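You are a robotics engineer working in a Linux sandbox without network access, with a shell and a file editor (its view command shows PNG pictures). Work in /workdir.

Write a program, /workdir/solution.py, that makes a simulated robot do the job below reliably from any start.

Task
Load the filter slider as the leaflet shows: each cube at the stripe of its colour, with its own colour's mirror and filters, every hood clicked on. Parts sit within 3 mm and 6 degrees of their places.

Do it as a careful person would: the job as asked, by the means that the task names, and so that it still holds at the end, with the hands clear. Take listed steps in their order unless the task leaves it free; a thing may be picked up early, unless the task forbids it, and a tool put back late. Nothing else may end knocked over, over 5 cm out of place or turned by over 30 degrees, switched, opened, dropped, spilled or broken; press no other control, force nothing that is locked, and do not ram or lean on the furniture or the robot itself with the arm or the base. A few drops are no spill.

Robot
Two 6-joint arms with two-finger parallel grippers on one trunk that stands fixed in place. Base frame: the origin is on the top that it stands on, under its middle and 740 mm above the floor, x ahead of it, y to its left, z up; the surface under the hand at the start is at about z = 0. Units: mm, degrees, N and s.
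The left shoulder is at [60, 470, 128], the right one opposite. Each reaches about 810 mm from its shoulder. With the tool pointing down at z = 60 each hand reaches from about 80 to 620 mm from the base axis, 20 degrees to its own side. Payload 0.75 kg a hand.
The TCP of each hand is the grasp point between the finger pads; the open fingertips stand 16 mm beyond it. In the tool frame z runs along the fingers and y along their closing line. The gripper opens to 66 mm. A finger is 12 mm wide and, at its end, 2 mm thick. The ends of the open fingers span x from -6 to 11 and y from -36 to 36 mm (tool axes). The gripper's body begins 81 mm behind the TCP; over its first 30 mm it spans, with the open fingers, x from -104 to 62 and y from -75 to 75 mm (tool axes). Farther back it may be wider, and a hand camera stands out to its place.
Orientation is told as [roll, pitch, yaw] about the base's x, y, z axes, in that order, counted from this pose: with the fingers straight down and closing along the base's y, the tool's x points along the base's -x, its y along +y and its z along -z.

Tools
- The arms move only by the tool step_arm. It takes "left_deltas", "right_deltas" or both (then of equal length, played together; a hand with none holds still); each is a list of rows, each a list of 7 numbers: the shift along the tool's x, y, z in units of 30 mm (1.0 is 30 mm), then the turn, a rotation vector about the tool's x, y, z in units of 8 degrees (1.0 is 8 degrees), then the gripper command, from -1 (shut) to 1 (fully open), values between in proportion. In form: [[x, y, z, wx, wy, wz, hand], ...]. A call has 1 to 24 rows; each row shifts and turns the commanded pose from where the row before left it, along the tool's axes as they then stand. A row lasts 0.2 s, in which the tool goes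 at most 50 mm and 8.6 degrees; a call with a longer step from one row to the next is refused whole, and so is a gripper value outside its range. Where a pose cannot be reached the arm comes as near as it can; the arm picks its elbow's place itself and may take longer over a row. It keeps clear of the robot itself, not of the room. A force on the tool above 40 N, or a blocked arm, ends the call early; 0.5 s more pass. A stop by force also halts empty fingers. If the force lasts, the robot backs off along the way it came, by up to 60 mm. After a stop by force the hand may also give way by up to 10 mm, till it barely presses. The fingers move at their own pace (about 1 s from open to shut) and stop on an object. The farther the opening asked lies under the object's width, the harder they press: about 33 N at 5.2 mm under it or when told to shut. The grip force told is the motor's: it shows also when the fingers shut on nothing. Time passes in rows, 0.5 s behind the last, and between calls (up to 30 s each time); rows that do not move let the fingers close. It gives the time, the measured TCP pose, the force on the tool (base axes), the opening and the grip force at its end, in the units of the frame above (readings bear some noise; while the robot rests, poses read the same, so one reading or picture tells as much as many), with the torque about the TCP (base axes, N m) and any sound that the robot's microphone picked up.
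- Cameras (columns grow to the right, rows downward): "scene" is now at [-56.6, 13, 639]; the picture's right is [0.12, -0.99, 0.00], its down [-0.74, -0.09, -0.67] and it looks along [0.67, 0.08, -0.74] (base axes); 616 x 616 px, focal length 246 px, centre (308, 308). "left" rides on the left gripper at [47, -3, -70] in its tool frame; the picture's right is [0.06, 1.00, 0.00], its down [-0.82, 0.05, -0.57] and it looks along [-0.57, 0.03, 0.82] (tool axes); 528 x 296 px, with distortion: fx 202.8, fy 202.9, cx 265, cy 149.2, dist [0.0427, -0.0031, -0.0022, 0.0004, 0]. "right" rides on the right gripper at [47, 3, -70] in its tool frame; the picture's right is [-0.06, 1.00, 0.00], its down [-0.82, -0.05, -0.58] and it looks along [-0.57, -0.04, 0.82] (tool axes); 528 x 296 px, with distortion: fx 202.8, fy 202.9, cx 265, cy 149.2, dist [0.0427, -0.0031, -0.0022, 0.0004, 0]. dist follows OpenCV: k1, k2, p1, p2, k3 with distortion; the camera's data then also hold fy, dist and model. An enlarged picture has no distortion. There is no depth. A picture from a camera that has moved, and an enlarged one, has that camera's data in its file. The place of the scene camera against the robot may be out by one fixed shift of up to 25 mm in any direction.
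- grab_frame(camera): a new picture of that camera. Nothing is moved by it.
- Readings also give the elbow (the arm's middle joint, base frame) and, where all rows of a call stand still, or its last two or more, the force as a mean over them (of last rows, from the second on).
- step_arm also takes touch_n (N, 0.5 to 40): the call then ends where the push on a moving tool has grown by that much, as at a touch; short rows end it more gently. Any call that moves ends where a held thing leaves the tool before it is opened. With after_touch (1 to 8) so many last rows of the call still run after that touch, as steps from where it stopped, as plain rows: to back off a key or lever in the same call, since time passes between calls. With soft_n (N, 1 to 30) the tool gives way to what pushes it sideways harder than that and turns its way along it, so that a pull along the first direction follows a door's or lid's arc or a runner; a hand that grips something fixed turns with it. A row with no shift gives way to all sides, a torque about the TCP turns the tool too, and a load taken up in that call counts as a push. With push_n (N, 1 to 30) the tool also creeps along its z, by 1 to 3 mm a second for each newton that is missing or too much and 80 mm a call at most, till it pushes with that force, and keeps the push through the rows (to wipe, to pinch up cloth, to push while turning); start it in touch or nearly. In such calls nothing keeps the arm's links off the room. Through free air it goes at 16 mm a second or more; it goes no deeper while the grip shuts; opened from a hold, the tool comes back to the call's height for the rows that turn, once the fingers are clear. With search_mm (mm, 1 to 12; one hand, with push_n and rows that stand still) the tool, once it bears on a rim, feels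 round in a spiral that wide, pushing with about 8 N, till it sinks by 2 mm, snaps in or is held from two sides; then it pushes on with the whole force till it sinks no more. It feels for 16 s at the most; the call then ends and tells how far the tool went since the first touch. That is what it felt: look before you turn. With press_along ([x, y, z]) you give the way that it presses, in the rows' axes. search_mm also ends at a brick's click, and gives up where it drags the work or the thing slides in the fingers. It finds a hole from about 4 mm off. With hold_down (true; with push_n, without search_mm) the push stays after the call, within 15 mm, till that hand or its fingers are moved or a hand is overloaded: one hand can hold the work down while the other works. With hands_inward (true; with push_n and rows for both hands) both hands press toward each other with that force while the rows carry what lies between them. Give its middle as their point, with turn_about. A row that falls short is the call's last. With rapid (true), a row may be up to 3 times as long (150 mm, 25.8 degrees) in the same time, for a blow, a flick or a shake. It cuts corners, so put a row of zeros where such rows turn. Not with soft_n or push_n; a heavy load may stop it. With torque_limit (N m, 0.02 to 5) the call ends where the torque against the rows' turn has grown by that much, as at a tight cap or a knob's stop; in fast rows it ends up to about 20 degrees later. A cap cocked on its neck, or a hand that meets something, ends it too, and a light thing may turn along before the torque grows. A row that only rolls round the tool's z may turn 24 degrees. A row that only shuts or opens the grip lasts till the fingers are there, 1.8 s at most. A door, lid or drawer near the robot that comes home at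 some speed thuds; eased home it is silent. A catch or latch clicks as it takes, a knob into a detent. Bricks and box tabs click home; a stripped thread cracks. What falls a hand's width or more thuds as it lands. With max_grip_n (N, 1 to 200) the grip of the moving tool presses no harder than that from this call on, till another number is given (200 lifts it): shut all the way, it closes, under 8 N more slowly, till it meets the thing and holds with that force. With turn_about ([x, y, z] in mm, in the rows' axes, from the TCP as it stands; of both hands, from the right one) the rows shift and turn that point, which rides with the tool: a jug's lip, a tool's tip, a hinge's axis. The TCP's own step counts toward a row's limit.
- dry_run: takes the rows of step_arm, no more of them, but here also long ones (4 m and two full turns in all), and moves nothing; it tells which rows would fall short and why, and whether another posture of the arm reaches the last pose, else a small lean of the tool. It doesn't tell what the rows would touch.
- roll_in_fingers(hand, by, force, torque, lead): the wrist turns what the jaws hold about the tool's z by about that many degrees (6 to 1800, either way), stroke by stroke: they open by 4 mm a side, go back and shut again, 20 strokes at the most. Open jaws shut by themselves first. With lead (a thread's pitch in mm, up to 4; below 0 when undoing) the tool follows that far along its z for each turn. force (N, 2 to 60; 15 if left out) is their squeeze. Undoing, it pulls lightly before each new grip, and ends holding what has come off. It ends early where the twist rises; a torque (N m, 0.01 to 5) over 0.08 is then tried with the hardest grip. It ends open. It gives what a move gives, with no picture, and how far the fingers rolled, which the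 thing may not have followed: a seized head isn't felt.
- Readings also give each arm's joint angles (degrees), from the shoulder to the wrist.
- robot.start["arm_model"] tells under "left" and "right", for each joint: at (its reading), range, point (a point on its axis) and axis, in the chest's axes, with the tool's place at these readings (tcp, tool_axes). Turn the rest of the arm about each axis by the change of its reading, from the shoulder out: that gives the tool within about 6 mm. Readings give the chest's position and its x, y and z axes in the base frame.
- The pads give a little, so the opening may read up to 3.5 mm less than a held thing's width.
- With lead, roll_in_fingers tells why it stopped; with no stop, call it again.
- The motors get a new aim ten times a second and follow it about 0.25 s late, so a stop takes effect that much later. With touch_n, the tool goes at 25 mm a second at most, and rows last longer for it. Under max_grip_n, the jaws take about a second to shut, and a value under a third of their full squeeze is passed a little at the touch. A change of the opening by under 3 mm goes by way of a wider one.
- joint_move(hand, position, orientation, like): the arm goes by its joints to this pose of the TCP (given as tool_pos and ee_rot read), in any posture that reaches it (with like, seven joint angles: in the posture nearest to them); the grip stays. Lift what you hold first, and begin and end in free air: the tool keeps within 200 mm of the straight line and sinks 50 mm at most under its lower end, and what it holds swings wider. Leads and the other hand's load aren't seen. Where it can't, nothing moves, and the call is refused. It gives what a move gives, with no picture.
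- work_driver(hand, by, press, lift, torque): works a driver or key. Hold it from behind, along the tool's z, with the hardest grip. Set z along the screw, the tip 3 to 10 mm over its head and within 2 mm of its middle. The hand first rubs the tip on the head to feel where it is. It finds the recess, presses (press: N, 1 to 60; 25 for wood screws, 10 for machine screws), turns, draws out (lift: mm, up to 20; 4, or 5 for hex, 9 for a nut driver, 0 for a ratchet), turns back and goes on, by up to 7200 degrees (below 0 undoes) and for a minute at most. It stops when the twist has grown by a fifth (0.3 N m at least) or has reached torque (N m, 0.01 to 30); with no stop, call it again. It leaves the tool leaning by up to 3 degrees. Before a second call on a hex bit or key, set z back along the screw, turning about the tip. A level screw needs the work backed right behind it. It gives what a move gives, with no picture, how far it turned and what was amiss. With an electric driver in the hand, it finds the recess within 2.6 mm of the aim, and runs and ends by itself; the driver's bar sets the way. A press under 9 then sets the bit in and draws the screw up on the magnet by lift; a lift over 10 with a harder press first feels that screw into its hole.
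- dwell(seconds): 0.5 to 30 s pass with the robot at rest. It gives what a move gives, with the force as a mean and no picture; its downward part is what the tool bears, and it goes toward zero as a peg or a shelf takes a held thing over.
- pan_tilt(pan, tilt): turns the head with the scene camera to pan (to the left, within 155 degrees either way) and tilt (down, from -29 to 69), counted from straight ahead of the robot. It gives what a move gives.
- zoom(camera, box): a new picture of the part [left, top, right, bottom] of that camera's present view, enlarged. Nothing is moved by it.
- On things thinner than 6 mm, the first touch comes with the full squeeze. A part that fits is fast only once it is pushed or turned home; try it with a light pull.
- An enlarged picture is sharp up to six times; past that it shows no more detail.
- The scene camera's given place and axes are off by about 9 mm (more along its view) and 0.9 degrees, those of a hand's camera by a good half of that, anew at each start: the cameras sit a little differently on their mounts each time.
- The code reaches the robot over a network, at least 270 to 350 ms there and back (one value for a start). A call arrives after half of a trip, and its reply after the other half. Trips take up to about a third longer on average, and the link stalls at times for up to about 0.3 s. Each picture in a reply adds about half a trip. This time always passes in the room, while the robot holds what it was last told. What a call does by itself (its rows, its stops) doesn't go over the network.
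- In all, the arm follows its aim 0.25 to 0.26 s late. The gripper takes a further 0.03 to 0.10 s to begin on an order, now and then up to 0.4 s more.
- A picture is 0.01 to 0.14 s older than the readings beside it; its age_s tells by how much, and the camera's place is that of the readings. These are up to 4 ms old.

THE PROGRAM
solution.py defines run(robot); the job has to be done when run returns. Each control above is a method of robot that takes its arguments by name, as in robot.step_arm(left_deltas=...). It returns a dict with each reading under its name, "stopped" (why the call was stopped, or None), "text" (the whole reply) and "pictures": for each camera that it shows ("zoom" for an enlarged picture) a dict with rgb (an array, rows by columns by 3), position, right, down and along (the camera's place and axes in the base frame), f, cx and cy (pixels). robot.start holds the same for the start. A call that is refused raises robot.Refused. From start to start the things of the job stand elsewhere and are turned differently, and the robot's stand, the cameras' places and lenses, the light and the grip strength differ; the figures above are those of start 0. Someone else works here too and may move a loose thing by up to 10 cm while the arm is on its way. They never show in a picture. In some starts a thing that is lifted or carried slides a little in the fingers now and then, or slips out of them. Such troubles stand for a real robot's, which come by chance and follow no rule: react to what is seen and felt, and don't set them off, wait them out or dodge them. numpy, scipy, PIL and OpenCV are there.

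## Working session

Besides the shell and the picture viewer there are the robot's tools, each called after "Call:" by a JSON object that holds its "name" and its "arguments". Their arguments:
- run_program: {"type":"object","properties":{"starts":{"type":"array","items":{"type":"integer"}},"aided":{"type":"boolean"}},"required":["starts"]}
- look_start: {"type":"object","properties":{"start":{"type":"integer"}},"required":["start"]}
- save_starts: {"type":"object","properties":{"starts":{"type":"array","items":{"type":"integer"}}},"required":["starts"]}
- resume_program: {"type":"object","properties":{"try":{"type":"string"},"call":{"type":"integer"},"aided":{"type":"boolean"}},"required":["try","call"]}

Start 0 reads:
time: 0.0
left_tool_pos: [402.4, 320.6, 251.9]
left_ee_rot: [0.3, 0.7, -0.1]
left_force: [0.4, -0.8, 0.1]
left_moment: [0.02, -0.01, 0.0]
left_finger_gap: 66.0
left_grasp_force: 0.2
left_joint angles: [23.6, 3.5, 0.0, 81.1, 0.0, 96.2, 23.5]
left_elbow: [131.6, 437.3, 423.4]
right_tool_pos: [287.0, -30.3, 211.3]
right_ee_rot: [-0.8, 0.5, 0.1]
right_force: [-0.5, 0.9, 0.0]
right_moment: [-0.04, 0.0, -0.01]
right_finger_gap: 65.9
right_grasp_force: 0.2
right_joint angles: [62.7, 30.5, 0.0, 49.0, 0.1, 101.5, 62.5]
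right_elbow: [153.5, -286.7, 355.1]
chest position: [0.0, -0.0, 128.1]
chest axes: [[1.0, -0.0002, 0.0], [0.0002, 1.0, 0.0], [0.0, 0.0, 1.0]]
head pan, tilt: [7.2, 47.9]
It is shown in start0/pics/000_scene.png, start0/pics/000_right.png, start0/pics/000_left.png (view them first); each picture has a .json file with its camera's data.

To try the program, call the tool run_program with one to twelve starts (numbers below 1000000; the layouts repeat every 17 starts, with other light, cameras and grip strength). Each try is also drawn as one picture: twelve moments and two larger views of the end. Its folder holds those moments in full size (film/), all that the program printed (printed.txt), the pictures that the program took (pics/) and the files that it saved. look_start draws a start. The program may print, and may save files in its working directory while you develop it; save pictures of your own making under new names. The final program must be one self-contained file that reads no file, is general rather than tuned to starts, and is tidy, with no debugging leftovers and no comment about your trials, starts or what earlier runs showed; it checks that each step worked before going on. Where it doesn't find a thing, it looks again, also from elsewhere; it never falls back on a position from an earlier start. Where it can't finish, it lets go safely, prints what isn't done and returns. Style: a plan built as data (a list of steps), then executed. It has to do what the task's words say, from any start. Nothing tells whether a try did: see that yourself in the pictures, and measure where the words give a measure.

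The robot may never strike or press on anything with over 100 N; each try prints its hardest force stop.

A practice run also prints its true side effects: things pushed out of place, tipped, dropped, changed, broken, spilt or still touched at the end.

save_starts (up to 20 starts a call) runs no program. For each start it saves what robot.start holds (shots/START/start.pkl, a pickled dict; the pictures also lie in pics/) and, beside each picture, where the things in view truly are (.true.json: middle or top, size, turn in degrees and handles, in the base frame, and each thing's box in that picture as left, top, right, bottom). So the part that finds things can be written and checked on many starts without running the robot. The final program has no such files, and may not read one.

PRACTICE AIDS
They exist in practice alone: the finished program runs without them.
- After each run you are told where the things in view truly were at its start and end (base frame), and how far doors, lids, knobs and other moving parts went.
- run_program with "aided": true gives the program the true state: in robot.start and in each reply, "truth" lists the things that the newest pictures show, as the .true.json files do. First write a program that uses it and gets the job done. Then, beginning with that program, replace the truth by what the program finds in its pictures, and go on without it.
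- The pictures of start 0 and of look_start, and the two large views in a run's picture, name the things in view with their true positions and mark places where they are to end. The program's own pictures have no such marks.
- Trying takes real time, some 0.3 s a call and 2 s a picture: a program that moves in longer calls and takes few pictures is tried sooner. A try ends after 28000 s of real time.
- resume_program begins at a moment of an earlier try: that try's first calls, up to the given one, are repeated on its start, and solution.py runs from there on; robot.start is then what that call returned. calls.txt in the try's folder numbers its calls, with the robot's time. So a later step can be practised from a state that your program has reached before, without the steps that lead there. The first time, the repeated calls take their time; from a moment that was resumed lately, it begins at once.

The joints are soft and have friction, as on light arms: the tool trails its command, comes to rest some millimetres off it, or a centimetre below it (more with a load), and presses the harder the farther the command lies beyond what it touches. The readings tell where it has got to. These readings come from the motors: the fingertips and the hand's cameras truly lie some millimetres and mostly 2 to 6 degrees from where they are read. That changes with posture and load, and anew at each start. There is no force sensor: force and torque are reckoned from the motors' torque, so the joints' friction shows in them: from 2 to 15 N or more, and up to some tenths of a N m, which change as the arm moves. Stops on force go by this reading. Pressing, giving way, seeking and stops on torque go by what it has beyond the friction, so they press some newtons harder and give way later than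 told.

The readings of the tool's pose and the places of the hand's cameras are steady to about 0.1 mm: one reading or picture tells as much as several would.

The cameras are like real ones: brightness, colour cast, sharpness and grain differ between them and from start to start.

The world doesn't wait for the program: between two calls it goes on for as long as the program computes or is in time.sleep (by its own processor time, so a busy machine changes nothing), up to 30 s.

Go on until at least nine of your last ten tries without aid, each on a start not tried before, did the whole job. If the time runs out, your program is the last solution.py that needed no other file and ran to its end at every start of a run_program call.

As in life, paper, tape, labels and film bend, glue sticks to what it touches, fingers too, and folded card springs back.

```bash
cd /workdir; ls -laR . | head -50; cat start0/pics/*.json
```

```text
.:
total 16
drwxr-xr-x  4 agent agent 4096 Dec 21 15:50 .
drwxr-xr-x 22 root  root  4096 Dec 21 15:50 ..
drwxr-xr-x  2 agent agent 4096 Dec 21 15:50 pics
drwxr-xr-x  3 agent agent 4096 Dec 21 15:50 start0

./pics:
total 8
drwxr-xr-x 2 agent agent 4096 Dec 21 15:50 .
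drwxr-xr-x 4 agent agent 4096 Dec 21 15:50 ..

./start0:
total 12
drwxr-xr-x 3 agent agent 4096 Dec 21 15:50 .
drwxr-xr-x 4 agent agent 4096 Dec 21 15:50 ..
drwxr-xr-x 2 agent agent 4096 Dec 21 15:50 pics

./start0/pics:
total 936
drwxr-xr-x 2 agent agent   4096 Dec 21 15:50 .
drwxr-xr-x 3 agent agent   4096 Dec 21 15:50 ..
-rw-r--r-- 1 agent agent    273 Jan  1  1970 000_left.json
-rw-r--r-- 1 agent agent 197603 Jan  1  1970 000_left.png
-rw-r--r-- 1 agent agent    275 Jan  1  1970 000_right.json
-rw-r--r-- 1 agent agent 208804 Jan  1  1970 000_right.png
-rw-r--r-- 1 agent agent    193 Jan  1  1970 000_scene.json
-rw-r--r-- 1 agent agent 525756 Jan  1  1970 000_scene.png
{"position": [356.3, 316.8, 322.6], "right": [-0.0595, 0.9982, 0.007], "down": [0.8251, 0.0452, 0.5633], "along": [0.5619, 0.0394, -0.8263], "f": 202.8, "cx": 265.0, "cy": 149.2, "fy": 202.9, "dist": [0.0427, -0.0031, -0.0022, 0.0004, 0], "model": "radial", "age_s": 0.017}{"position": [240.9, -26.4, 281.8], "right": [0.057, 0.9983, -0.0147], "down": [0.8228, -0.0386, 0.5671], "along": [0.5656, -0.0443, -0.8235], "f": 202.8, "cx": 265.0, "cy": 149.2, "fy": 202.9, "dist": [0.0427, -0.0031, -0.0022, 0.0004, 0], "model": "radial", "age_s": 0.033}{"position": [-56.6, 13.0, 639.0], "right": [0.1245, -0.9922, 0.0], "down": [-0.7357, -0.0923, -0.671], "along": [0.6658, 0.0836, -0.7415], "f": 245.5, "cx": 308.0, "cy": 308.0, "age_s": 0.022}
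```

View /workdir/start0/pics/000_scene.png

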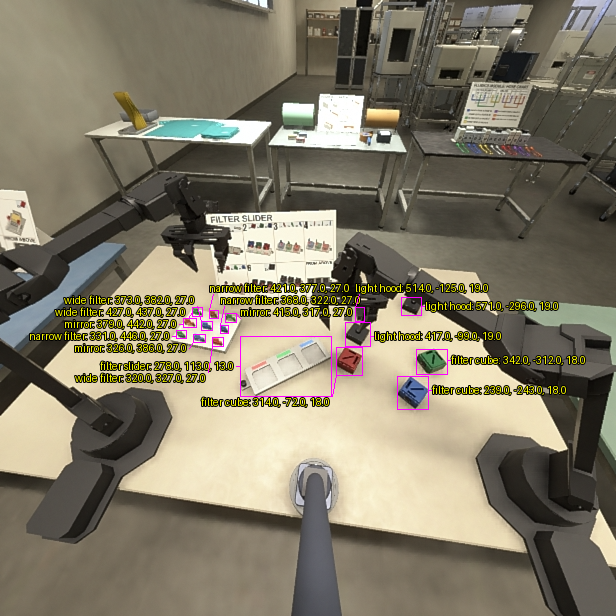

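View /workdir/start0/pics/000_right.png

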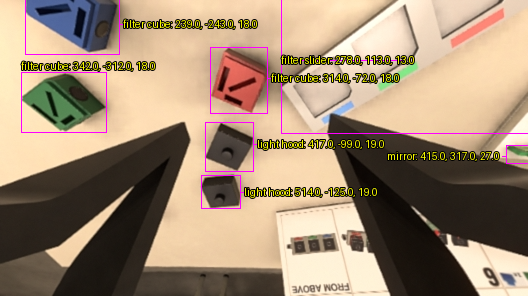

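View /workdir/start0/pics/000_left.png

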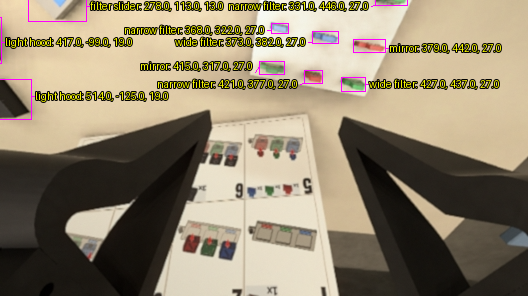

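Call:
{"name": "save_starts", "arguments": {"starts": [0,1,2,3,4,5,6,7,8,9,10,11,12,13,14,15,16]}}

```text
shots/0: start.pkl, pics/000_scene.true.json, pics/000_right.true.json, pics/000_left.true.json
shots/1: start.pkl, pics/000_scene.true.json, pics/000_right.true.json, pics/000_left.true.json
shots/2: start.pkl, pics/000_scene.true.json, pics/000_right.true.json, pics/000_left.true.json
shots/3: start.pkl, pics/000_scene.true.json, pics/000_right.true.json, pics/000_left.true.json
shots/4: start.pkl, pics/000_scene.true.json, pics/000_right.true.json, pics/000_left.true.json
shots/5: start.pkl, pics/000_scene.true.json, pics/000_right.true.json, pics/000_left.true.json
shots/6: start.pkl, pics/000_scene.true.json, pics/000_right.true.json, pics/000_left.true.json
shots/7: start.pkl, pics/000_scene.true.json, pics/000_right.true.json, pics/000_left.true.json
shots/8: start.pkl, pics/000_scene.true.json, pics/000_right.true.json, pics/000_left.true.json
shots/9: start.pkl, pics/000_scene.true.json, pics/000_right.true.json, pics/000_left.true.json
shots/10: start.pkl, pics/000_scene.true.json, pics/000_right.true.json, pics/000_left.true.json
shots/11: start.pkl, pics/000_scene.true.json, pics/000_right.true.json, pics/000_left.true.json
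shots/12: start.pkl, pics/000_scene.true.json, pics/000_right.true.json, pics/000_left.true.json
shots/13: start.pkl, pics/000_scene.true.json, pics/000_right.true.json, pics/000_left.true.json
shots/14: start.pkl, pics/000_scene.true.json, pics/000_right.true.json, pics/000_left.true.json
shots/15: start.pkl, pics/000_scene.true.json, pics/000_right.true.json, pics/000_left.true.json
shots/16: start.pkl, pics/000_scene.true.json, pics/000_right.true.json, pics/000_left.true.json
```

```bash
cd /workdir; nproc; free -g; python3 -c "import cv2, scipy, numpy, sys; print(cv2.__version__, scipy.__version__, numpy.__version__, sys.version)"; pip list 2>/dev/null | head -50
```

```text
2
               total        used        free      shared  buff/cache   available
Mem:               3           0           3           0           0           3
Swap:              0           0           0
4.12.0 1.16.1 2.3.5 3.13.15 (main, Aug  5 2026, 12:25:43) [GCC 15.3.0]
```

```bash
cd /workdir; ls -R shots/0; cat shots/0/pics/000_scene.true.json; echo; python3 -c "
import pickle
s=pickle.load(open('shots/0/start.pkl','rb'))
for k,v in s.items():
    if k=='pictures':
        for c,p in v.items(): print(c,{a:(b if a!='rgb' else b.shape) for a,b in p.items()})
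    else: print(k,':',v)
"
```

```text
shots/0:
pics
start.pkl

shots/0/pics:
000_left.json
000_left.png
000_left.true.json
000_right.json
000_right.png
000_right.true.json
000_scene.json
000_scene.png
000_scene.true.json
{"time_s": 0.0, "things": [{"name": "filter slider", "centre": [278.0, 113.0, 13.0], "size": [266.0, 84.0, 26.0], "yaw": 126.0, "tilt": 0, "foot_top_z": [0.0, 26.0], "box": [240, 336, 331, 396]}, {"name": "filter cube", "centre": [239.0, -243.0, 18.0], "size": [56.0, 56.0, 36.0], "yaw": -38.0, "tilt": 0, "foot_top_z": [0.0, 36.0], "box": [397, 376, 428, 409]}, {"name": "mirror", "centre": [326.0, 386.0, 27.0], "size": [34.0, 5.0, 44.0], "yaw": -95.0, "tilt": 0, "foot_top_z": [5.0, 49.0], "box": [193, 334, 205, 342]}, {"name": "narrow filter", "centre": [368.0, 322.0, 27.0], "size": [22.0, 6.0, 44.0], "yaw": -95.0, "tilt": 0, "foot_top_z": [5.0, 49.0], "box": [220, 325, 228, 333]}, {"name": "wide filter", "centre": [373.0, 382.0, 27.0], "size": [29.0, 6.0, 44.0], "yaw": -95.0, "tilt": 0, "foot_top_z": [5.0, 49.0], "box": [201, 321, 212, 330]}, {"name": "filter cube", "centre": [342.0, -312.0, 18.0], "size": [56.0, 56.0, 36.0], "yaw": -153.0, "tilt": 0, "foot_top_z": [0.0, 36.0], "box": [416, 349, 447, 374]}, {"name": "mirror", "centre": [415.0, 317.0, 27.0], "size": [34.0, 5.0, 44.0], "yaw": -95.0, "tilt": 0, "foot_top_z": [5.0, 49.0], "box": [225, 313, 236, 322]}, {"name": "narrow filter", "centre": [331.0, 446.0, 27.0], "size": [22.0, 6.0, 44.0], "yaw": -95.0, "tilt": 0, "foot_top_z": [5.0, 49.0], "box": [176, 330, 186, 338]}, {"name": "wide filter", "centre": [427.0, 437.0, 27.0], "size": [29.0, 6.0, 44.0], "yaw": -95.0, "tilt": 0, "foot_top_z": [5.0, 49.0], "box": [192, 307, 202, 316]}, {"name": "filter cube", "centre": [314.0, -72.0, 18.0], "size":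 [56.0, 56.0, 36.0], "yaw": 155.0, "tilt": 0, "foot_top_z": [0.0, 36.0], "box": [336, 347, 362, 375]}, {"name": "mirror", "centre": [379.0, 442.0, 27.0], "size": [34.0, 5.0, 44.0], "yaw": -95.0, "tilt": 0, "foot_top_z": [5.0, 49.0], "box": [183, 318, 196, 327]}, {"name": "narrow filter", "centre": [421.0, 377.0, 27.0], "size": [22.0, 6.0, 44.0], "yaw": -95.0, "tilt": 0, "foot_top_z": [5.0, 49.0], "box": [209, 310, 218, 318]}, {"name": "wide filter", "centre": [320.0, 327.0, 27.0], "size": [29.0, 6.0, 44.0], "yaw": -95.0, "tilt": 0, "foot_top_z": [5.0, 49.0], "box": [212, 337, 223, 346]}, {"name": "light hood", "centre": [417.0, -99.0, 19.0], "size": [56.0, 56.0, 37.0], "yaw": -119.0, "tilt": 0, "foot_top_z": [0.0, 37.0], "box": [345, 322, 370, 346]}, {"name": "light hood", "centre": [514.0, -125.0, 19.0], "size": [56.0, 56.0, 37.0], "yaw": 98.0, "tilt": 0, "foot_top_z": [0.0, 37.0], "box": [355, 307, 364, 321]}, {"name": "light hood", "centre": [571.0, -296.0, 19.0], "size": [56.0, 56.0, 37.0], "yaw": 62.0, "tilt": 0, "foot_top_z": [0.0, 37.0], "box": [401, 297, 421, 315]}]}
stopped : None
text : time: 0.0
left_tool_pos: [402.4, 320.6, 251.9]
left_ee_rot: [0.3, 0.7, -0.1]
left_force: [0.4, -0.8, 0.1]
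left_moment: [0.02, -0.01, 0.0]
left_finger_gap: 66.0
left_grasp_force: 0.2
left_joint angles: [23.6, 3.5, 0.0, 81.1, 0.0, 96.2, 23.5]
left_elbow: [131.6, 437.3, 423.4]
right_tool_pos: [287.0, -30.3, 211.3]
right_ee_rot: [-0.8, 0.5, 0.1]
right_force: [-0.5, 0.9, 0.0]
right_moment: [-0.04, 0.0, -0.01]
right_finger_gap: 65.9
right_grasp_force: 0.2
right_joint angles: [62.7, 30.5, 0.0, 49.0, 0.1, 101.5, 62.5]
right_elbow: [153.5, -286.7, 355.1]
chest position: [0.0, -0.0, 128.1]
chest axes: [[1.0, -0.0002, 0.0], [0.0002, 1.0, 0.0], [0.0, 0.0, 1.0]]
head pan, tilt: [7.2, 47.9]
time : 0.0
left_tool_pos : [402.4, 320.6, 251.9]
left_ee_rot : [0.3, 0.7, -0.1]
left_force : [0.4, -0.8, 0.1]
left_moment : [0.02, -0.01, 0.0]
left_finger_gap : 66.0
left_grasp_force : 0.2
left_joint angles : [23.6, 3.5, 0.0, 81.1, 0.0, 96.2, 23.5]
left_elbow : [131.6, 437.3, 423.4]
right_tool_pos : [287.0, -30.3, 211.3]
right_ee_rot : [-0.8, 0.5, 0.1]
right_force : [-0.5, 0.9, 0.0]
right_moment : [-0.04, 0.0, -0.01]
right_finger_gap : 65.9
right_grasp_force : 0.2
right_joint angles : [62.7, 30.5, 0.0, 49.0, 0.1, 101.5, 62.5]
right_elbow : [153.5, -286.7, 355.1]
chest position : [0.0, -0.0, 128.1]
chest axes : [[1.0, -0.0002, 0.0], [0.0002, 1.0, 0.0], [0.0, 0.0, 1.0]]
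head pan, tilt : [7.2, 47.9]
scene {'position': array([-56.6,  13. , 639. ]), 'right': array([ 0.1245, -0.9922,  0.    ]), 'down': array([-0.7357, -0.0923, -0.671 ]), 'along': array([ 0.6658,  0.0836, -0.7415]), 'f': 245.5, 'cx': 308.0, 'cy': 308.0, 'age_s': 0.022, 'rgb': (616, 616, 3)}
right {'position': array([240.9, -26.4, 281.8]), 'right': array([ 0.057 ,  0.9983, -0.0147]), 'down': array([ 0.8228, -0.0386,  0.5671]), 'along': array([ 0.5656, -0.0443, -0.8235]), 'f': 202.8, 'cx': 265.0, 'cy': 149.2, 'fy': 202.9, 'dist': array([ 0.0427, -0.0031, -0.0022,  0.0004,  0.    ]), 'model': 'radial', 'age_s': 0.033, 'rgb': (296, 528, 3)}
left {'position': array([356.3, 316.8, 322.6]), 'right': array([-0.0595,  0.9982,  0.007 ]), 'down': array([0.8251, 0.0452, 0.5633]), 'along': array([ 0.5619,  0.0394, -0.8263]), 'f': 202.8, 'cx': 265.0, 'cy': 149.2, 'fy': 202.9, 'dist': array([ 0.0427, -0.0031, -0.0022,  0.0004,  0.    ]), 'model': 'radial', 'age_s': 0.017, 'rgb': (296, 528, 3)}
arm_model : {'left': {'at': [23.56, 3.51, 0.0, 81.14, 0.04, 96.19, 23.47], 'range': [[-175.0, 175.0], [-104.0, 70.0], [0.0, 0.0], [2.0, 178.0], [-175.0, 175.0], [-105.0, 126.0], [-175.0, 175.0]], 'point': [[60.0, 470.0, -48.0], [60.0, 470.0, 0.0], [60.0, 470.0, 0.0], [131.3, 438.9, 295.8], [313.8, 359.3, 314.5], [405.1, 319.5, 323.8], [403.7, 320.0, 219.1]], 'axis': [[0.0, 0.0, -1.0], [0.3998, 0.9166, 0.0], [0.0, 0.0, 0.0], [0.3998, 0.9166, 0.0], [-0.9126, 0.398, -0.0933], [0.3998, 0.9166, -0.0006], [0.0136, -0.0053, 0.9999]], 'slides': [False, False, False, False, False, False, False], 'tcp': [402.4, 320.5, 124.1], 'tool_axes': [[-0.9999, 0.0009, 0.0129], [0.001, 1.0, 0.0053], [-0.0129, 0.0053, -0.9999]]}, 'right': {'at': [62.66, 30.47, 0.0, 49.04, 0.1, 101.49, 62.52], 'range': [[-175.0, 175.0], [-104.0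, 70.0], [0.0, 0.0], [2.0, 178.0], [-175.0, 175.0], [-105.0, 126.0], [-175.0, 175.0]], 'point': [[60.0, -470.0, -48.0], [60.0, -470.0, 0.0], [60.0, -470.0, 0.0], [153.4, -289.3, 228.4], [243.8, -114.6, 264.8], [288.9, -27.2, 283.0], [287.9, -28.8, 178.3]], 'axis': [[0.0, 0.0, 1.0], [-0.8883, 0.4593, 0.0], [0.0, 0.0, 0.0], [-0.8883, 0.4593, 0.0], [0.4516, 0.8735, 0.1821], [-0.8884, 0.459, 0.0016], [-0.0095, -0.0148, -0.9998]], 'slides': [False, False, False, False, False, False, False], 'tcp': [287.1, -30.2, 83.3], 'tool_axes': [[-1.0, -0.0019, 0.0087], [-0.002, 0.9999, -0.0148], [-0.0087, -0.0148, -0.9999]]}}
```

```bash
cd /workdir; mkdir -p tmp; python3 -c "
import pickle, cv2, numpy as np, json
ims=[]
for i in range(17):
    s=pickle.load(open(f'shots/{i}/start.pkl','rb'))
    im=s['pictures']['scene']['rgb'][150:480].copy()
    cv2.putText(im,str(i),(5,20),0,0.7,(255,0,0),2)
    ims.append(im)
    print(i, s['left_tool_pos'], s['right_tool_pos'], s['head pan, tilt'], s['pictures']['scene']['position'], s['chest position'], s['pictures']['scene']['f'], s['pictures']['left']['f'],s['pictures']['right']['f'])
ims.append(ims[0]*0)
for k in range(3):
    g=np.vstack([np.hstack(ims[k*6+j*2:k*6+j*2+2]) for j in range(3)])
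    cv2.imwrite(f'tmp/grid{k}.png',g[...,::-1])
for i in range(17):
    t=json.load(open(f'shots/{i}/pics/000_scene.true.json'))['things']
    print(i)
    for n in ['filter slider','filter cube','light hood','mirror','narrow filter','wide filter']:
        print('   ',n,[(x['centre'],x['yaw']) for x in t if x['name']==n], set(tuple(x['size']) for x in t if x['name']==n))
"
```

```text
0 [402.4, 320.6, 251.9] [287.0, -30.3, 211.3] [7.2, 47.9] [-56.6  13.  639. ] [0.0, -0.0, 128.1] 245.5 202.8 202.8
1 [363.6, 407.6, 251.1] [288.7, -2.0, 210.6] [-1.9, 58.1] [-71.3  -3.  621.6] [0.2, 0.0, 128.1] 235.2 202.8 202.8
2 [361.7, 207.8, 212.4] [341.3, -89.6, 212.1] [-5.6, 52.3] [-62.5  -9.4 631.3] [-0.1, -0.1, 128.2] 259.9 202.8 202.8
3 [366.6, 199.1, 212.0] [323.4, -141.2, 249.7] [-3.6, 54.9] [-66.2  -5.9 626.8] [-0.1, -0.0, 128.1] 261.8 202.8 202.8
4 [338.7, 245.6, 268.2] [288.5, -10.3, 210.7] [-1.1, 54.0] [-64.6  -1.8 628.4] [0.0, -0.0, 127.9] 250.4 202.8 202.8
5 [294.8, 195.8, 304.9] [350.1, -45.2, 210.7] [3.3, 46.5] [-54.    6.2 641.6] [-0.0, -0.1, 128.0] 283.3 202.8 202.8
6 [324.7, 477.1, 270.1] [395.7, -469.3, 203.6] [12.0, 52.2] [-64.   20.3 631.4] [0.1, 0.1, 128.0] 310.6 202.8 202.8
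7 [290.7, 405.6, 268.5] [395.2, -469.3, 203.3] [6.4, 65.4] [-84.6   8.4 611.2] [-0.1, 0.0, 128.1] 276.5 202.8 202.8
8 [331.9, 117.6, 212.3] [366.3, -198.3, 212.7] [-11.6, 54.3] [-67.1 -19.  627.8] [0.2, -0.1, 127.9] 264.9 202.8 202.8
9 [293.7, 197.1, 260.7] [348.6, -54.6, 211.4] [-5.0, 65.8] [-85.1  -6.5 610.7] [-0.2, -0.1, 127.9] 240.6 202.8 202.8
10 [356.6, 216.4, 212.8] [342.5, -83.4, 211.2] [-5.7, 50.0] [-59.3 -10.1 635.1] [0.0, 0.0, 128.2] 257.9 202.8 202.8
11 [345.3, 233.3, 212.0] [343.3, -77.2, 210.5] [0.0, 63.4] [-80.4  -0.  614. ] [-0.1, -0.1, 127.9] 233.2 202.8 202.8
12 [441.4, 340.3, 212.6] [342.5, -83.0, 211.1] [-1.7, 45.8] [-53.   -3.2 642.9] [-0.1, 0.0, 128.0] 239.0 202.8 202.8
13 [352.4, 340.9, 287.9] [344.7, -75.3, 210.1] [-1.2, 56.1] [-68.   -1.9 625. ] [0.1, 0.0, 128.1] 282.8 202.8 202.8
14 [372.1, 187.2, 211.6] [322.1, -144.6, 252.2] [-8.6, 54.9] [-67.2 -14.  626.8] [0.0, 0.2, 127.9] 262.0 202.8 202.8
15 [326.1, 132.9, 212.3] [327.2, -130.1, 212.3] [-6.1, 61.7] [-78.   -8.7 616.4] [-0.1, -0.0, 127.9] 295.6 202.8 202.8
16 [340.1, 242.2, 255.5] [286.7, -30.8, 209.8] [4.3, 53.0] [-63.4   7.3 630. ] [0.1, 0.1, 127.9] 299.9 202.8 202.8
0
    filter slider [([278.0, 113.0, 13.0], 126.0)] {(266.0, 84.0, 26.0)}
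    filter cube [([239.0, -243.0, 18.0], -38.0), ([342.0, -312.0, 18.0], -153.0), ([314.0, -72.0, 18.0], 155.0)] {(56.0, 56.0, 36.0)}
    light hood [([417.0, -99.0, 19.0], -119.0), ([514.0, -125.0, 19.0], 98.0), ([571.0, -296.0, 19.0], 62.0)] {(56.0, 56.0, 37.0)}
    mirror [([326.0, 386.0, 27.0], -95.0), ([415.0, 317.0, 27.0], -95.0), ([379.0, 442.0, 27.0], -95.0)] {(34.0, 5.0, 44.0)}
    narrow filter [([368.0, 322.0, 27.0], -95.0), ([331.0, 446.0, 27.0], -95.0), ([421.0, 377.0, 27.0], -95.0)] {(22.0, 6.0, 44.0)}
    wide filter [([373.0, 382.0, 27.0], -95.0), ([427.0, 437.0, 27.0], -95.0), ([320.0, 327.0, 27.0], -95.0)] {(29.0, 6.0, 44.0)}
1
    filter slider [([240.0, 130.0, 13.0], 176.0)] {(266.0, 84.0, 26.0)}
    filter cube [([258.0, -187.0, 18.0], -172.0), ([219.0, -343.0, 18.0], -53.0), ([169.0, -17.0, 18.0], 17.0)] {(56.0, 56.0, 36.0)}
    light hood [([259.0, -58.0, 19.0], -1.0), ([459.0, -108.0, 19.0], -102.0), ([342.0, -321.0, 19.0], -112.0)] {(56.0, 56.0, 37.0)}
    mirror [([156.0, 299.0, 27.0], -70.0), ([267.0, 276.0, 27.0], -70.0), ([180.0, 372.0, 27.0], -70.0)] {(34.0, 5.0, 44.0)}
    narrow filter [([222.0, 259.0, 27.0], -70.0), ([135.0, 355.0, 27.0], -70.0), ([246.0, 332.0, 27.0], -70.0)] {(22.0, 6.0, 44.0)}
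    wide filter [([201.0, 316.0, 27.0], -70.0), ([225.0, 388.0, 27.0], -70.0), ([177.0, 243.0, 27.0], -70.0)] {(29.0, 6.0, 44.0)}
2
    filter slider [([252.0, 0.0, 13.0], -178.0)] {(266.0, 84.0, 26.0)}
    filter cube [([229.0, -263.0, 18.0], 156.0), ([214.0, -427.0, 18.0], -68.0), ([126.0, -153.0, 18.0], -125.0)] {(56.0, 56.0, 36.0)}
    light hood [([281.0, -172.0, 19.0], 4.0), ([351.0, -274.0, 19.0], -125.0), ([495.0, -340.0, 19.0], -88.0)] {(56.0, 56.0, 37.0)}
    mirror [([185.0, 298.0, 27.0], -82.0), ([289.0, 252.0, 27.0], -82.0), ([224.0, 364.0, 27.0], -82.0)] {(34.0, 5.0, 44.0)}
    narrow filter [([241.0, 246.0, 27.0], -82.0), ([177.0, 358.0, 27.0], -82.0), ([280.0, 312.0, 27.0], -82.0)] {(22.0, 6.0, 44.0)}
    wide filter [([233.0, 305.0, 27.0], -82.0), ([272.0, 371.0, 27.0], -82.0), ([194.0, 239.0, 27.0], -82.0)] {(29.0, 6.0, 44.0)}
3
    filter slider [([222.0, 9.0, 13.0], -60.0)] {(266.0, 84.0, 26.0)}
    filter cube [([186.0, -336.0, 18.0], 15.0), ([291.0, -384.0, 18.0], 156.0), ([205.0, -190.0, 18.0], 179.0)] {(56.0, 56.0, 36.0)}
    light hood [([415.0, -174.0, 19.0], -155.0), ([387.0, -318.0, 19.0], 124.0), ([518.0, -347.0, 19.0], -118.0)] {(56.0, 56.0, 37.0)}
    mirror [([280.0, 255.0, 27.0], -59.0), ([393.0, 253.0, 27.0], -59.0), ([290.0, 331.0, 27.0], -59.0)] {(34.0, 5.0, 44.0)}
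    narrow filter [([352.0, 228.0, 27.0], -59.0), ([249.0, 307.0, 27.0], -59.0), ([362.0, 304.0, 27.0], -59.0)] {(22.0, 6.0, 44.0)}
    wide filter [([321.0, 280.0, 27.0], -59.0), ([331.0, 356.0, 27.0], -59.0), ([310.0, 204.0, 27.0], -59.0)] {(29.0, 6.0, 44.0)}
4
    filter slider [([149.0, 115.0, 13.0], 99.0)] {(266.0, 84.0, 26.0)}
    filter cube [([167.0, -105.0, 18.0], -35.0), ([144.0, -308.0, 18.0], 25.0), ([263.0, -127.0, 18.0], -159.0)] {(56.0, 56.0, 36.0)}
    light hood [([338.0, 6.0, 19.0], 55.0), ([368.0, -120.0, 19.0], -72.0), ([410.0, -203.0, 19.0], -4.0)] {(56.0, 56.0, 37.0)}
    mirror [([292.0, 312.0, 27.0], -100.0), ([376.0, 236.0, 27.0], -100.0), ([350.0, 362.0, 27.0], -100.0)] {(34.0, 5.0, 44.0)}
    narrow filter [([329.0, 244.0, 27.0], -100.0), ([303.0, 371.0, 27.0], -100.0), ([387.0, 295.0, 27.0], -100.0)] {(22.0, 6.0, 44.0)}
    wide filter [([340.0, 303.0, 27.0], -100.0), ([398.0, 354.0, 27.0], -100.0), ([281.0, 253.0, 27.0], -100.0)] {(29.0, 6.0, 44.0)}
5
    filter slider [([354.0, 107.0, 13.0], -90.0)] {(266.0, 84.0, 26.0)}
    filter cube [([309.0, -226.0, 18.0], 7.0), ([297.0, -349.0, 18.0], 49.0), ([324.0, -112.0, 18.0], 163.0)] {(56.0, 56.0, 36.0)}
    light hood [([506.0, -110.0, 19.0], -23.0), ([594.0, -197.0, 19.0], -82.0), ([543.0, -358.0, 19.0], 81.0)] {(56.0, 56.0, 37.0)}
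    mirror [([289.0, 386.0, 27.0], -97.0), ([378.0, 315.0, 27.0], -97.0), ([344.0, 440.0, 27.0], -97.0)] {(34.0, 5.0, 44.0)}
    narrow filter [([330.0, 320.0, 27.0], -97.0), ([296.0, 445.0, 27.0], -97.0), ([385.0, 374.0, 27.0], -97.0)] {(22.0, 6.0, 44.0)}
    wide filter [([337.0, 380.0, 27.0], -97.0), ([392.0, 434.0, 27.0], -97.0), ([282.0, 326.0, 27.0], -97.0)] {(29.0, 6.0, 44.0)}
6
    filter slider [([190.0, 166.0, 13.0], -91.0)] {(266.0, 84.0, 26.0)}
    filter cube [([253.0, -207.0, 18.0], -16.0), ([389.0, -288.0, 18.0], -176.0), ([201.0, -42.0, 18.0], 157.0)] {(56.0, 56.0, 36.0)}
    light hood [([338.0, -81.0, 19.0], 77.0), ([432.0, -54.0, 19.0], -25.0), ([356.0, -173.0, 19.0], 48.0)] {(56.0, 56.0, 37.0)}
    mirror [([206.0, 425.0, 27.0], -93.0), ([299.0, 361.0, 27.0], -93.0), ([257.0, 483.0, 27.0], -93.0)] {(34.0, 5.0, 44.0)}
    narrow filter [([251.0, 363.0, 27.0], -93.0), ([209.0, 485.0, 27.0], -93.0), ([302.0, 421.0, 27.0], -93.0)] {(22.0, 6.0, 44.0)}
    wide filter [([254.0, 423.0, 27.0], -93.0), ([305.0, 481.0, 27.0], -93.0), ([203.0, 365.0, 27.0], -93.0)] {(29.0, 6.0, 44.0)}
7
    filter slider [([209.0, 116.0, 13.0], -94.0)] {(266.0, 84.0, 26.0)}
    filter cube [([109.0, -152.0, 18.0], -64.0), ([98.0, -311.0, 18.0], -120.0), ([315.0, 46.0, 18.0], 154.0)] {(56.0, 56.0, 36.0)}
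    light hood [([342.0, -39.0, 19.0], -98.0), ([458.0, -122.0, 19.0], 10.0), ([331.0, -205.0, 19.0], -176.0)] {(56.0, 56.0, 37.0)}
    mirror [([244.0, 408.0, 27.0], -78.0), ([351.0, 370.0, 27.0], -78.0), ([279.0, 477.0, 27.0], -78.0)] {(34.0, 5.0, 44.0)}
    narrow filter [([304.0, 360.0, 27.0], -78.0), ([232.0, 467.0, 27.0], -78.0), ([338.0, 428.0, 27.0], -78.0)] {(22.0, 6.0, 44.0)}
    wide filter [([291.0, 418.0, 27.0], -78.0), ([326.0, 487.0, 27.0], -78.0), ([257.0, 349.0, 27.0], -78.0)] {(29.0, 6.0, 44.0)}
8
    filter slider [([288.0, -10.0, 13.0], 18.0)] {(266.0, 84.0, 26.0)}
    filter cube [([236.0, -344.0, 18.0], 150.0), ([257.0, -488.0, 18.0], 103.0), ([177.0, -204.0, 18.0], 53.0)] {(56.0, 56.0, 36.0)}
    light hood [([533.0, -93.0, 19.0], 94.0), ([467.0, -289.0, 19.0], -90.0), ([451.0, -406.0, 19.0], -45.0)] {(56.0, 56.0, 37.0)}
    mirror [([395.0, 265.0, 27.0], -114.0), ([458.0, 171.0, 27.0], -114.0), ([463.0, 300.0, 27.0], -114.0)] {(34.0, 5.0, 44.0)}
    narrow filter [([414.0, 191.0, 27.0], -114.0), ([419.0, 320.0, 27.0], -114.0), ([482.0, 226.0, 27.0], -114.0)] {(22.0, 6.0, 44.0)}
    wide filter [([438.0, 246.0, 27.0], -114.0), ([507.0, 281.0, 27.0], -114.0), ([370.0, 210.0, 27.0], -114.0)] {(29.0, 6.0, 44.0)}
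9
    filter slider [([305.0, 80.0, 13.0], -1.0)] {(266.0, 84.0, 26.0)}
    filter cube [([315.0, -271.0, 18.0], -15.0), ([329.0, -449.0, 18.0], 33.0), ([402.0, -33.0, 18.0], -157.0)] {(56.0, 56.0, 36.0)}
    light hood [([299.0, -63.0, 19.0], 8.0), ([458.0, -207.0, 19.0], 55.0), ([497.0, -348.0, 19.0], -114.0)] {(56.0, 56.0, 37.0)}
    mirror [([171.0, 313.0, 27.0], -97.0), ([259.0, 241.0, 27.0], -97.0), ([226.0, 366.0, 27.0], -97.0)] {(34.0, 5.0, 44.0)}
    narrow filter [([211.0, 247.0, 27.0], -97.0), ([178.0, 372.0, 27.0], -97.0), ([266.0, 300.0, 27.0], -97.0)] {(22.0, 6.0, 44.0)}
    wide filter [([219.0, 306.0, 27.0], -97.0), ([274.0, 360.0, 27.0], -97.0), ([163.0, 253.0, 27.0], -97.0)] {(29.0, 6.0, 44.0)}
10
    filter slider [([313.0, -6.0, 13.0], 84.0)] {(266.0, 84.0, 26.0)}
    filter cube [([285.0, -294.0, 18.0], 15.0), ([283.0, -406.0, 18.0], 70.0), ([201.0, -84.0, 18.0], -162.0)] {(56.0, 56.0, 36.0)}
    light hood [([292.0, -200.0, 19.0], 69.0), ([420.0, -330.0, 19.0], 53.0), ([409.0, -482.0, 19.0], 129.0)] {(56.0, 56.0, 37.0)}
    mirror [([261.0, 285.0, 27.0], -66.0), ([373.0, 269.0, 27.0], -66.0), ([281.0, 360.0, 27.0], -66.0)] {(34.0, 5.0, 44.0)}
    narrow filter [([329.0, 250.0, 27.0], -66.0), ([237.0, 340.0, 27.0], -66.0), ([349.0, 324.0, 27.0], -66.0)] {(22.0, 6.0, 44.0)}
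    wide filter [([305.0, 305.0, 27.0], -66.0), ([324.0, 379.0, 27.0], -66.0), ([285.0, 230.0, 27.0], -66.0)] {(29.0, 6.0, 44.0)}
11
    filter slider [([181.0, 6.0, 13.0], -96.0)] {(266.0, 84.0, 26.0)}
    filter cube [([88.0, -318.0, 18.0], -15.0), ([290.0, -403.0, 18.0], -64.0), ([199.0, -238.0, 18.0], -148.0)] {(56.0, 56.0, 36.0)}
    light hood [([302.0, -94.0, 19.0], -113.0), ([349.0, -226.0, 19.0], -152.0), ([477.0, -295.0, 19.0], 36.0)] {(56.0, 56.0, 37.0)}
    mirror [([149.0, 313.0, 27.0], -114.0), ([211.0, 219.0, 27.0], -114.0), ([217.0, 348.0, 27.0], -114.0)] {(34.0, 5.0, 44.0)}
    narrow filter [([168.0, 238.0, 27.0], -114.0), ([173.0, 367.0, 27.0], -114.0), ([236.0, 273.0, 27.0], -114.0)] {(22.0, 6.0, 44.0)}
    wide filter [([192.0, 293.0, 27.0], -114.0), ([261.0, 328.0, 27.0], -114.0), ([124.0, 258.0, 27.0], -114.0)] {(29.0, 6.0, 44.0)}
12
    filter slider [([285.0, 84.0, 13.0], 117.0)] {(266.0, 84.0, 26.0)}
    filter cube [([372.0, -259.0, 18.0], 0.0), ([252.0, -357.0, 18.0], 81.0), ([278.0, -138.0, 18.0], -173.0)] {(56.0, 56.0, 36.0)}
    light hood [([473.0, -88.0, 19.0], 108.0), ([379.0, -169.0, 19.0], 8.0), ([436.0, -368.0, 19.0], 19.0)] {(56.0, 56.0, 37.0)}
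    mirror [([397.0, 372.0, 27.0], -76.0), ([505.0, 338.0, 27.0], -76.0), ([428.0, 442.0, 27.0], -76.0)] {(34.0, 5.0, 44.0)}
    narrow filter [([458.0, 326.0, 27.0], -76.0), ([382.0, 431.0, 27.0], -76.0), ([490.0, 396.0, 27.0], -76.0)] {(22.0, 6.0, 44.0)}
    wide filter [([443.0, 384.0, 27.0], -76.0), ([475.0, 454.0, 27.0], -76.0), ([412.0, 314.0, 27.0], -76.0)] {(29.0, 6.0, 44.0)}
13
    filter slider [([318.0, 117.0, 13.0], -81.0)] {(266.0, 84.0, 26.0)}
    filter cube [([422.0, -206.0, 18.0], -91.0), ([213.0, -364.0, 18.0], 27.0), ([289.0, -101.0, 18.0], -145.0)] {(56.0, 56.0, 36.0)}
    light hood [([450.0, 54.0, 19.0], -46.0), ([537.0, -225.0, 19.0], 57.0), ([444.0, -388.0, 19.0], -53.0)] {(56.0, 56.0, 37.0)}
    mirror [([385.0, 368.0, 27.0], -71.0), ([495.0, 343.0, 27.0], -71.0), ([410.0, 441.0, 27.0], -71.0)] {(34.0, 5.0, 44.0)}
    narrow filter [([450.0, 327.0, 27.0], -71.0), ([365.0, 425.0, 27.0], -71.0), ([475.0, 400.0, 27.0], -71.0)] {(22.0, 6.0, 44.0)}
    wide filter [([430.0, 384.0, 27.0], -71.0), ([455.0, 457.0, 27.0], -71.0), ([404.0, 312.0, 27.0], -71.0)] {(29.0, 6.0, 44.0)}
14
    filter slider [([300.0, 3.0, 13.0], -78.0)] {(266.0, 84.0, 26.0)}
    filter cube [([293.0, -321.0, 18.0], 35.0), ([215.0, -429.0, 18.0], -91.0), ([235.0, -221.0, 18.0], 173.0)] {(56.0, 56.0, 36.0)}
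    light hood [([436.0, -132.0, 19.0], -65.0), ([390.0, -290.0, 19.0], 87.0), ([445.0, -370.0, 19.0], -75.0)] {(56.0, 56.0, 37.0)}
    mirror [([339.0, 287.0, 27.0], -108.0), ([411.0, 200.0, 27.0], -108.0), ([403.0, 329.0, 27.0], -108.0)] {(34.0, 5.0, 44.0)}
    narrow filter [([366.0, 215.0, 27.0], -108.0), ([358.0, 344.0, 27.0], -108.0), ([430.0, 257.0, 27.0], -108.0)] {(22.0, 6.0, 44.0)}
    wide filter [([385.0, 272.0, 27.0], -108.0), ([449.0, 314.0, 27.0], -108.0), ([320.0, 230.0, 27.0], -108.0)] {(29.0, 6.0, 44.0)}
15
    filter slider [([288.0, 9.0, 13.0], -170.0)] {(266.0, 84.0, 26.0)}
    filter cube [([268.0, -235.0, 18.0], 11.0), ([374.0, -303.0, 18.0], -96.0), ([285.0, -127.0, 18.0], -102.0)] {(56.0, 56.0, 36.0)}
    light hood [([428.0, -118.0, 19.0], -130.0), ([503.0, -274.0, 19.0], 121.0), ([302.0, -420.0, 19.0], 0.0)] {(56.0, 56.0, 37.0)}
    mirror [([196.0, 213.0, 27.0], -61.0), ([309.0, 206.0, 27.0], -61.0), ([209.0, 288.0, 27.0], -61.0)] {(34.0, 5.0, 44.0)}
    narrow filter [([267.0, 183.0, 27.0], -61.0), ([167.0, 265.0, 27.0], -61.0), ([280.0, 258.0, 27.0], -61.0)] {(22.0, 6.0, 44.0)}
    wide filter [([238.0, 235.0, 27.0], -61.0), ([252.0, 311.0, 27.0], -61.0), ([225.0, 160.0, 27.0], -61.0)] {(29.0, 6.0, 44.0)}
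16
    filter slider [([261.0, 50.0, 13.0], -91.0)] {(266.0, 84.0, 26.0)}
    filter cube [([174.0, -152.0, 18.0], 0.0), ([239.0, -304.0, 18.0], -51.0), ([328.0, -178.0, 18.0], -172.0)] {(56.0, 56.0, 36.0)}
    light hood [([372.0, -46.0, 19.0], 169.0), ([448.0, -179.0, 19.0], 97.0), ([330.0, -269.0, 19.0], -77.0)] {(56.0, 56.0, 37.0)}
    mirror [([163.0, 328.0, 27.0], -112.0), ([230.0, 237.0, 27.0], -112.0), ([230.0, 366.0, 27.0], -112.0)] {(34.0, 5.0, 44.0)}
    narrow filter [([186.0, 254.0, 27.0], -112.0), ([185.0, 383.0, 27.0], -112.0), ([252.0, 292.0, 27.0], -112.0)] {(22.0, 6.0, 44.0)}
    wide filter [([208.0, 310.0, 27.0], -112.0), ([275.0, 348.0, 27.0], -112.0), ([141.0, 272.0, 27.0], -112.0)] {(29.0, 6.0, 44.0)}
```

View /workdir/tmp/grid0.png

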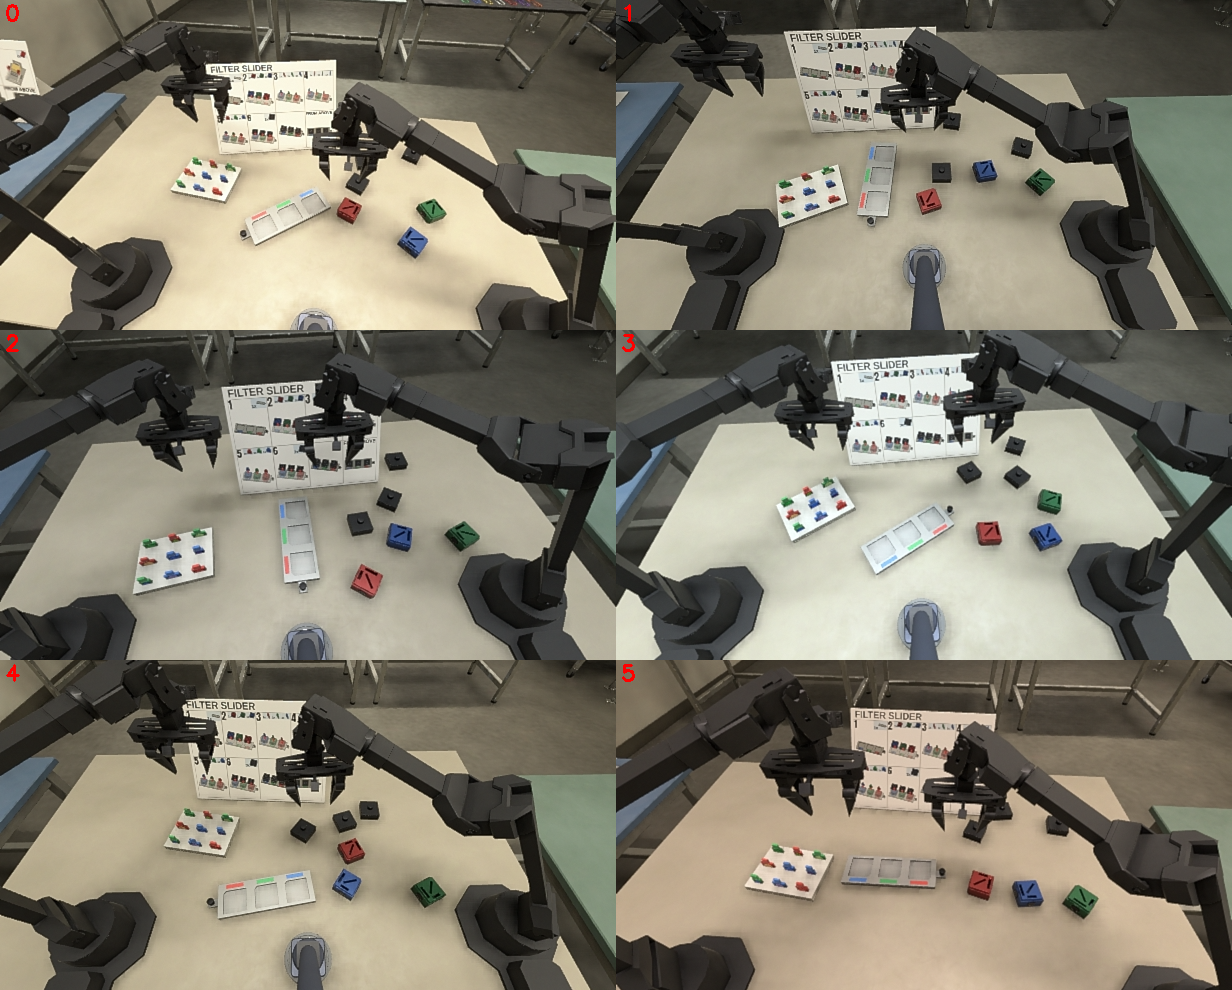

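View /workdir/tmp/grid1.png

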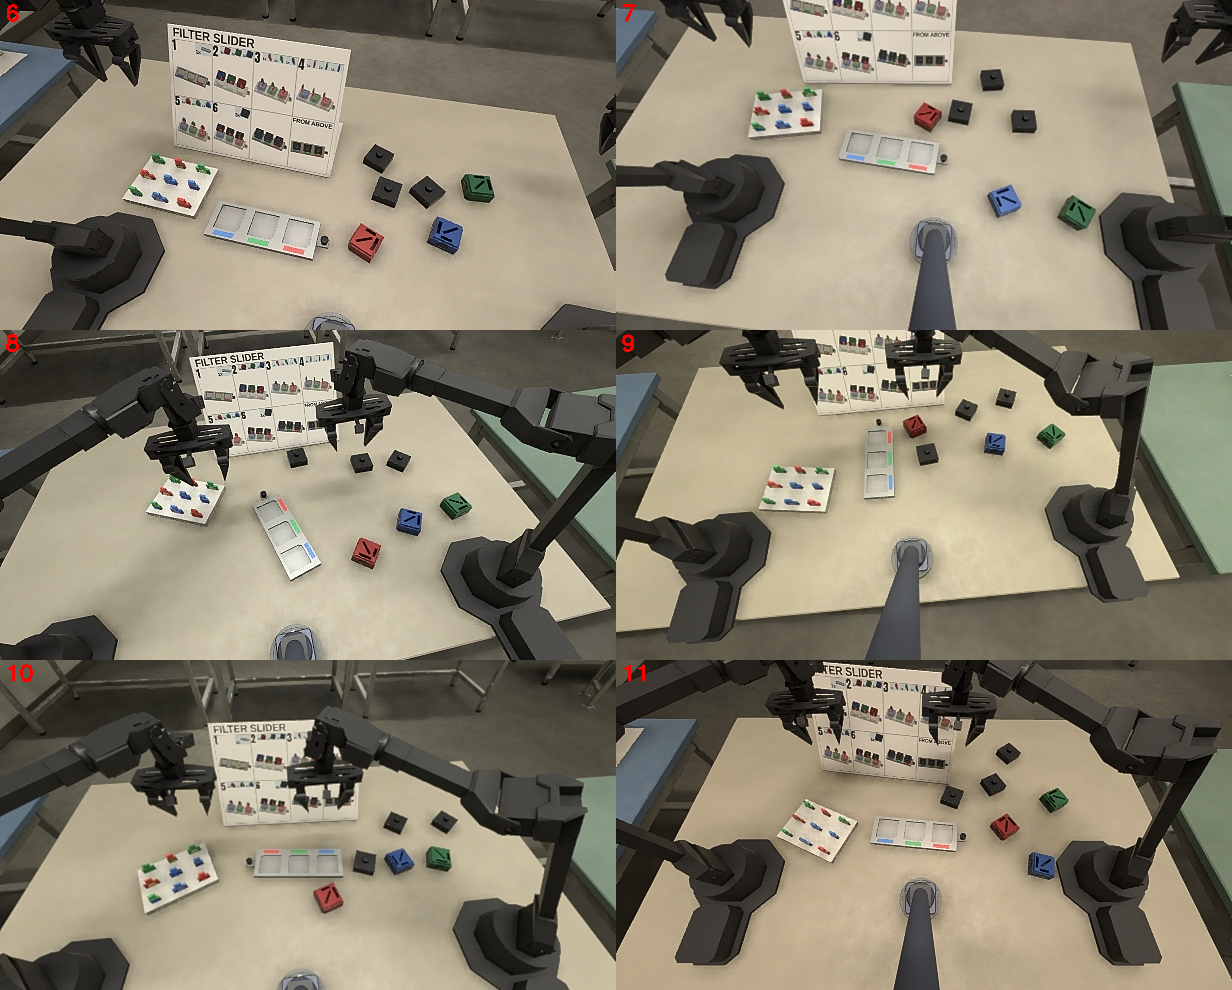

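View /workdir/tmp/grid2.png

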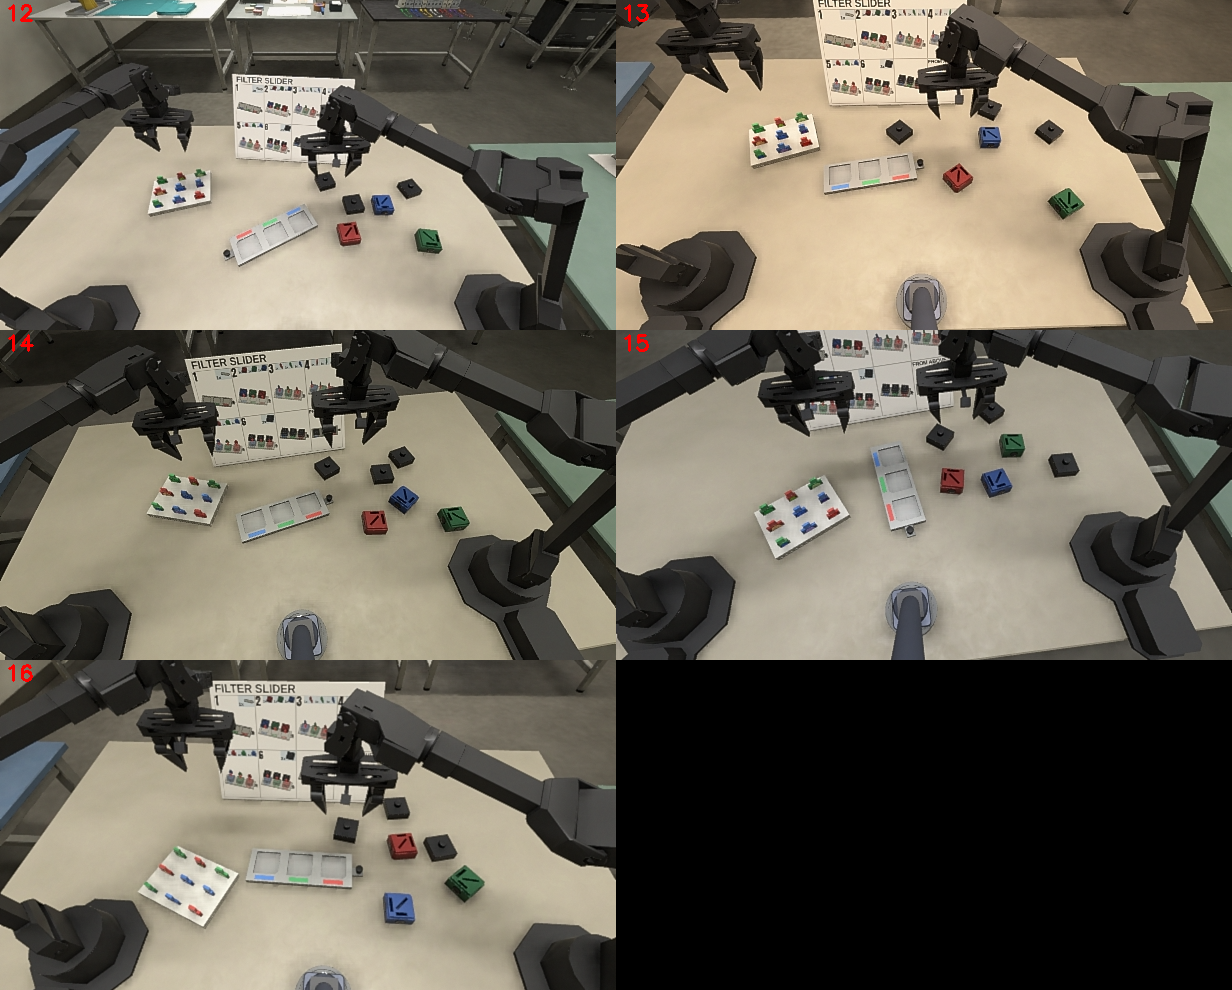

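```bash
cd /workdir; cat > solution.py <<'E'
import numpy as np
def run(robot):
    print([a for a in dir(robot) if not a.startswith('__')])
    boxes=[[160,165,360,335]]
    # leaflet panels
    for cx,cy in [(192,215),(232,220),(274,226),(320,232),(192,272),(232,278),(272,285),(312,292)]:
        boxes.append([cx-32,cy-32,cx+32,cy+32])
    boxes+= [[120,285,220,385],[200,315,335,450],[340,367,392,419],[420,360,472,412],[452,312,504,364],[360,295,450,385]]
    for b in boxes:
        r=robot.zoom(camera='scene',box=b)
        p=r['pictures']['zoom']
        print(b,p['rgb'].shape,{k:v for k,v in p.items() if k!='rgb'}, r.get('time'))
    print(r['text'])
    print(r.keys())
E
```

```text
(no output)
```

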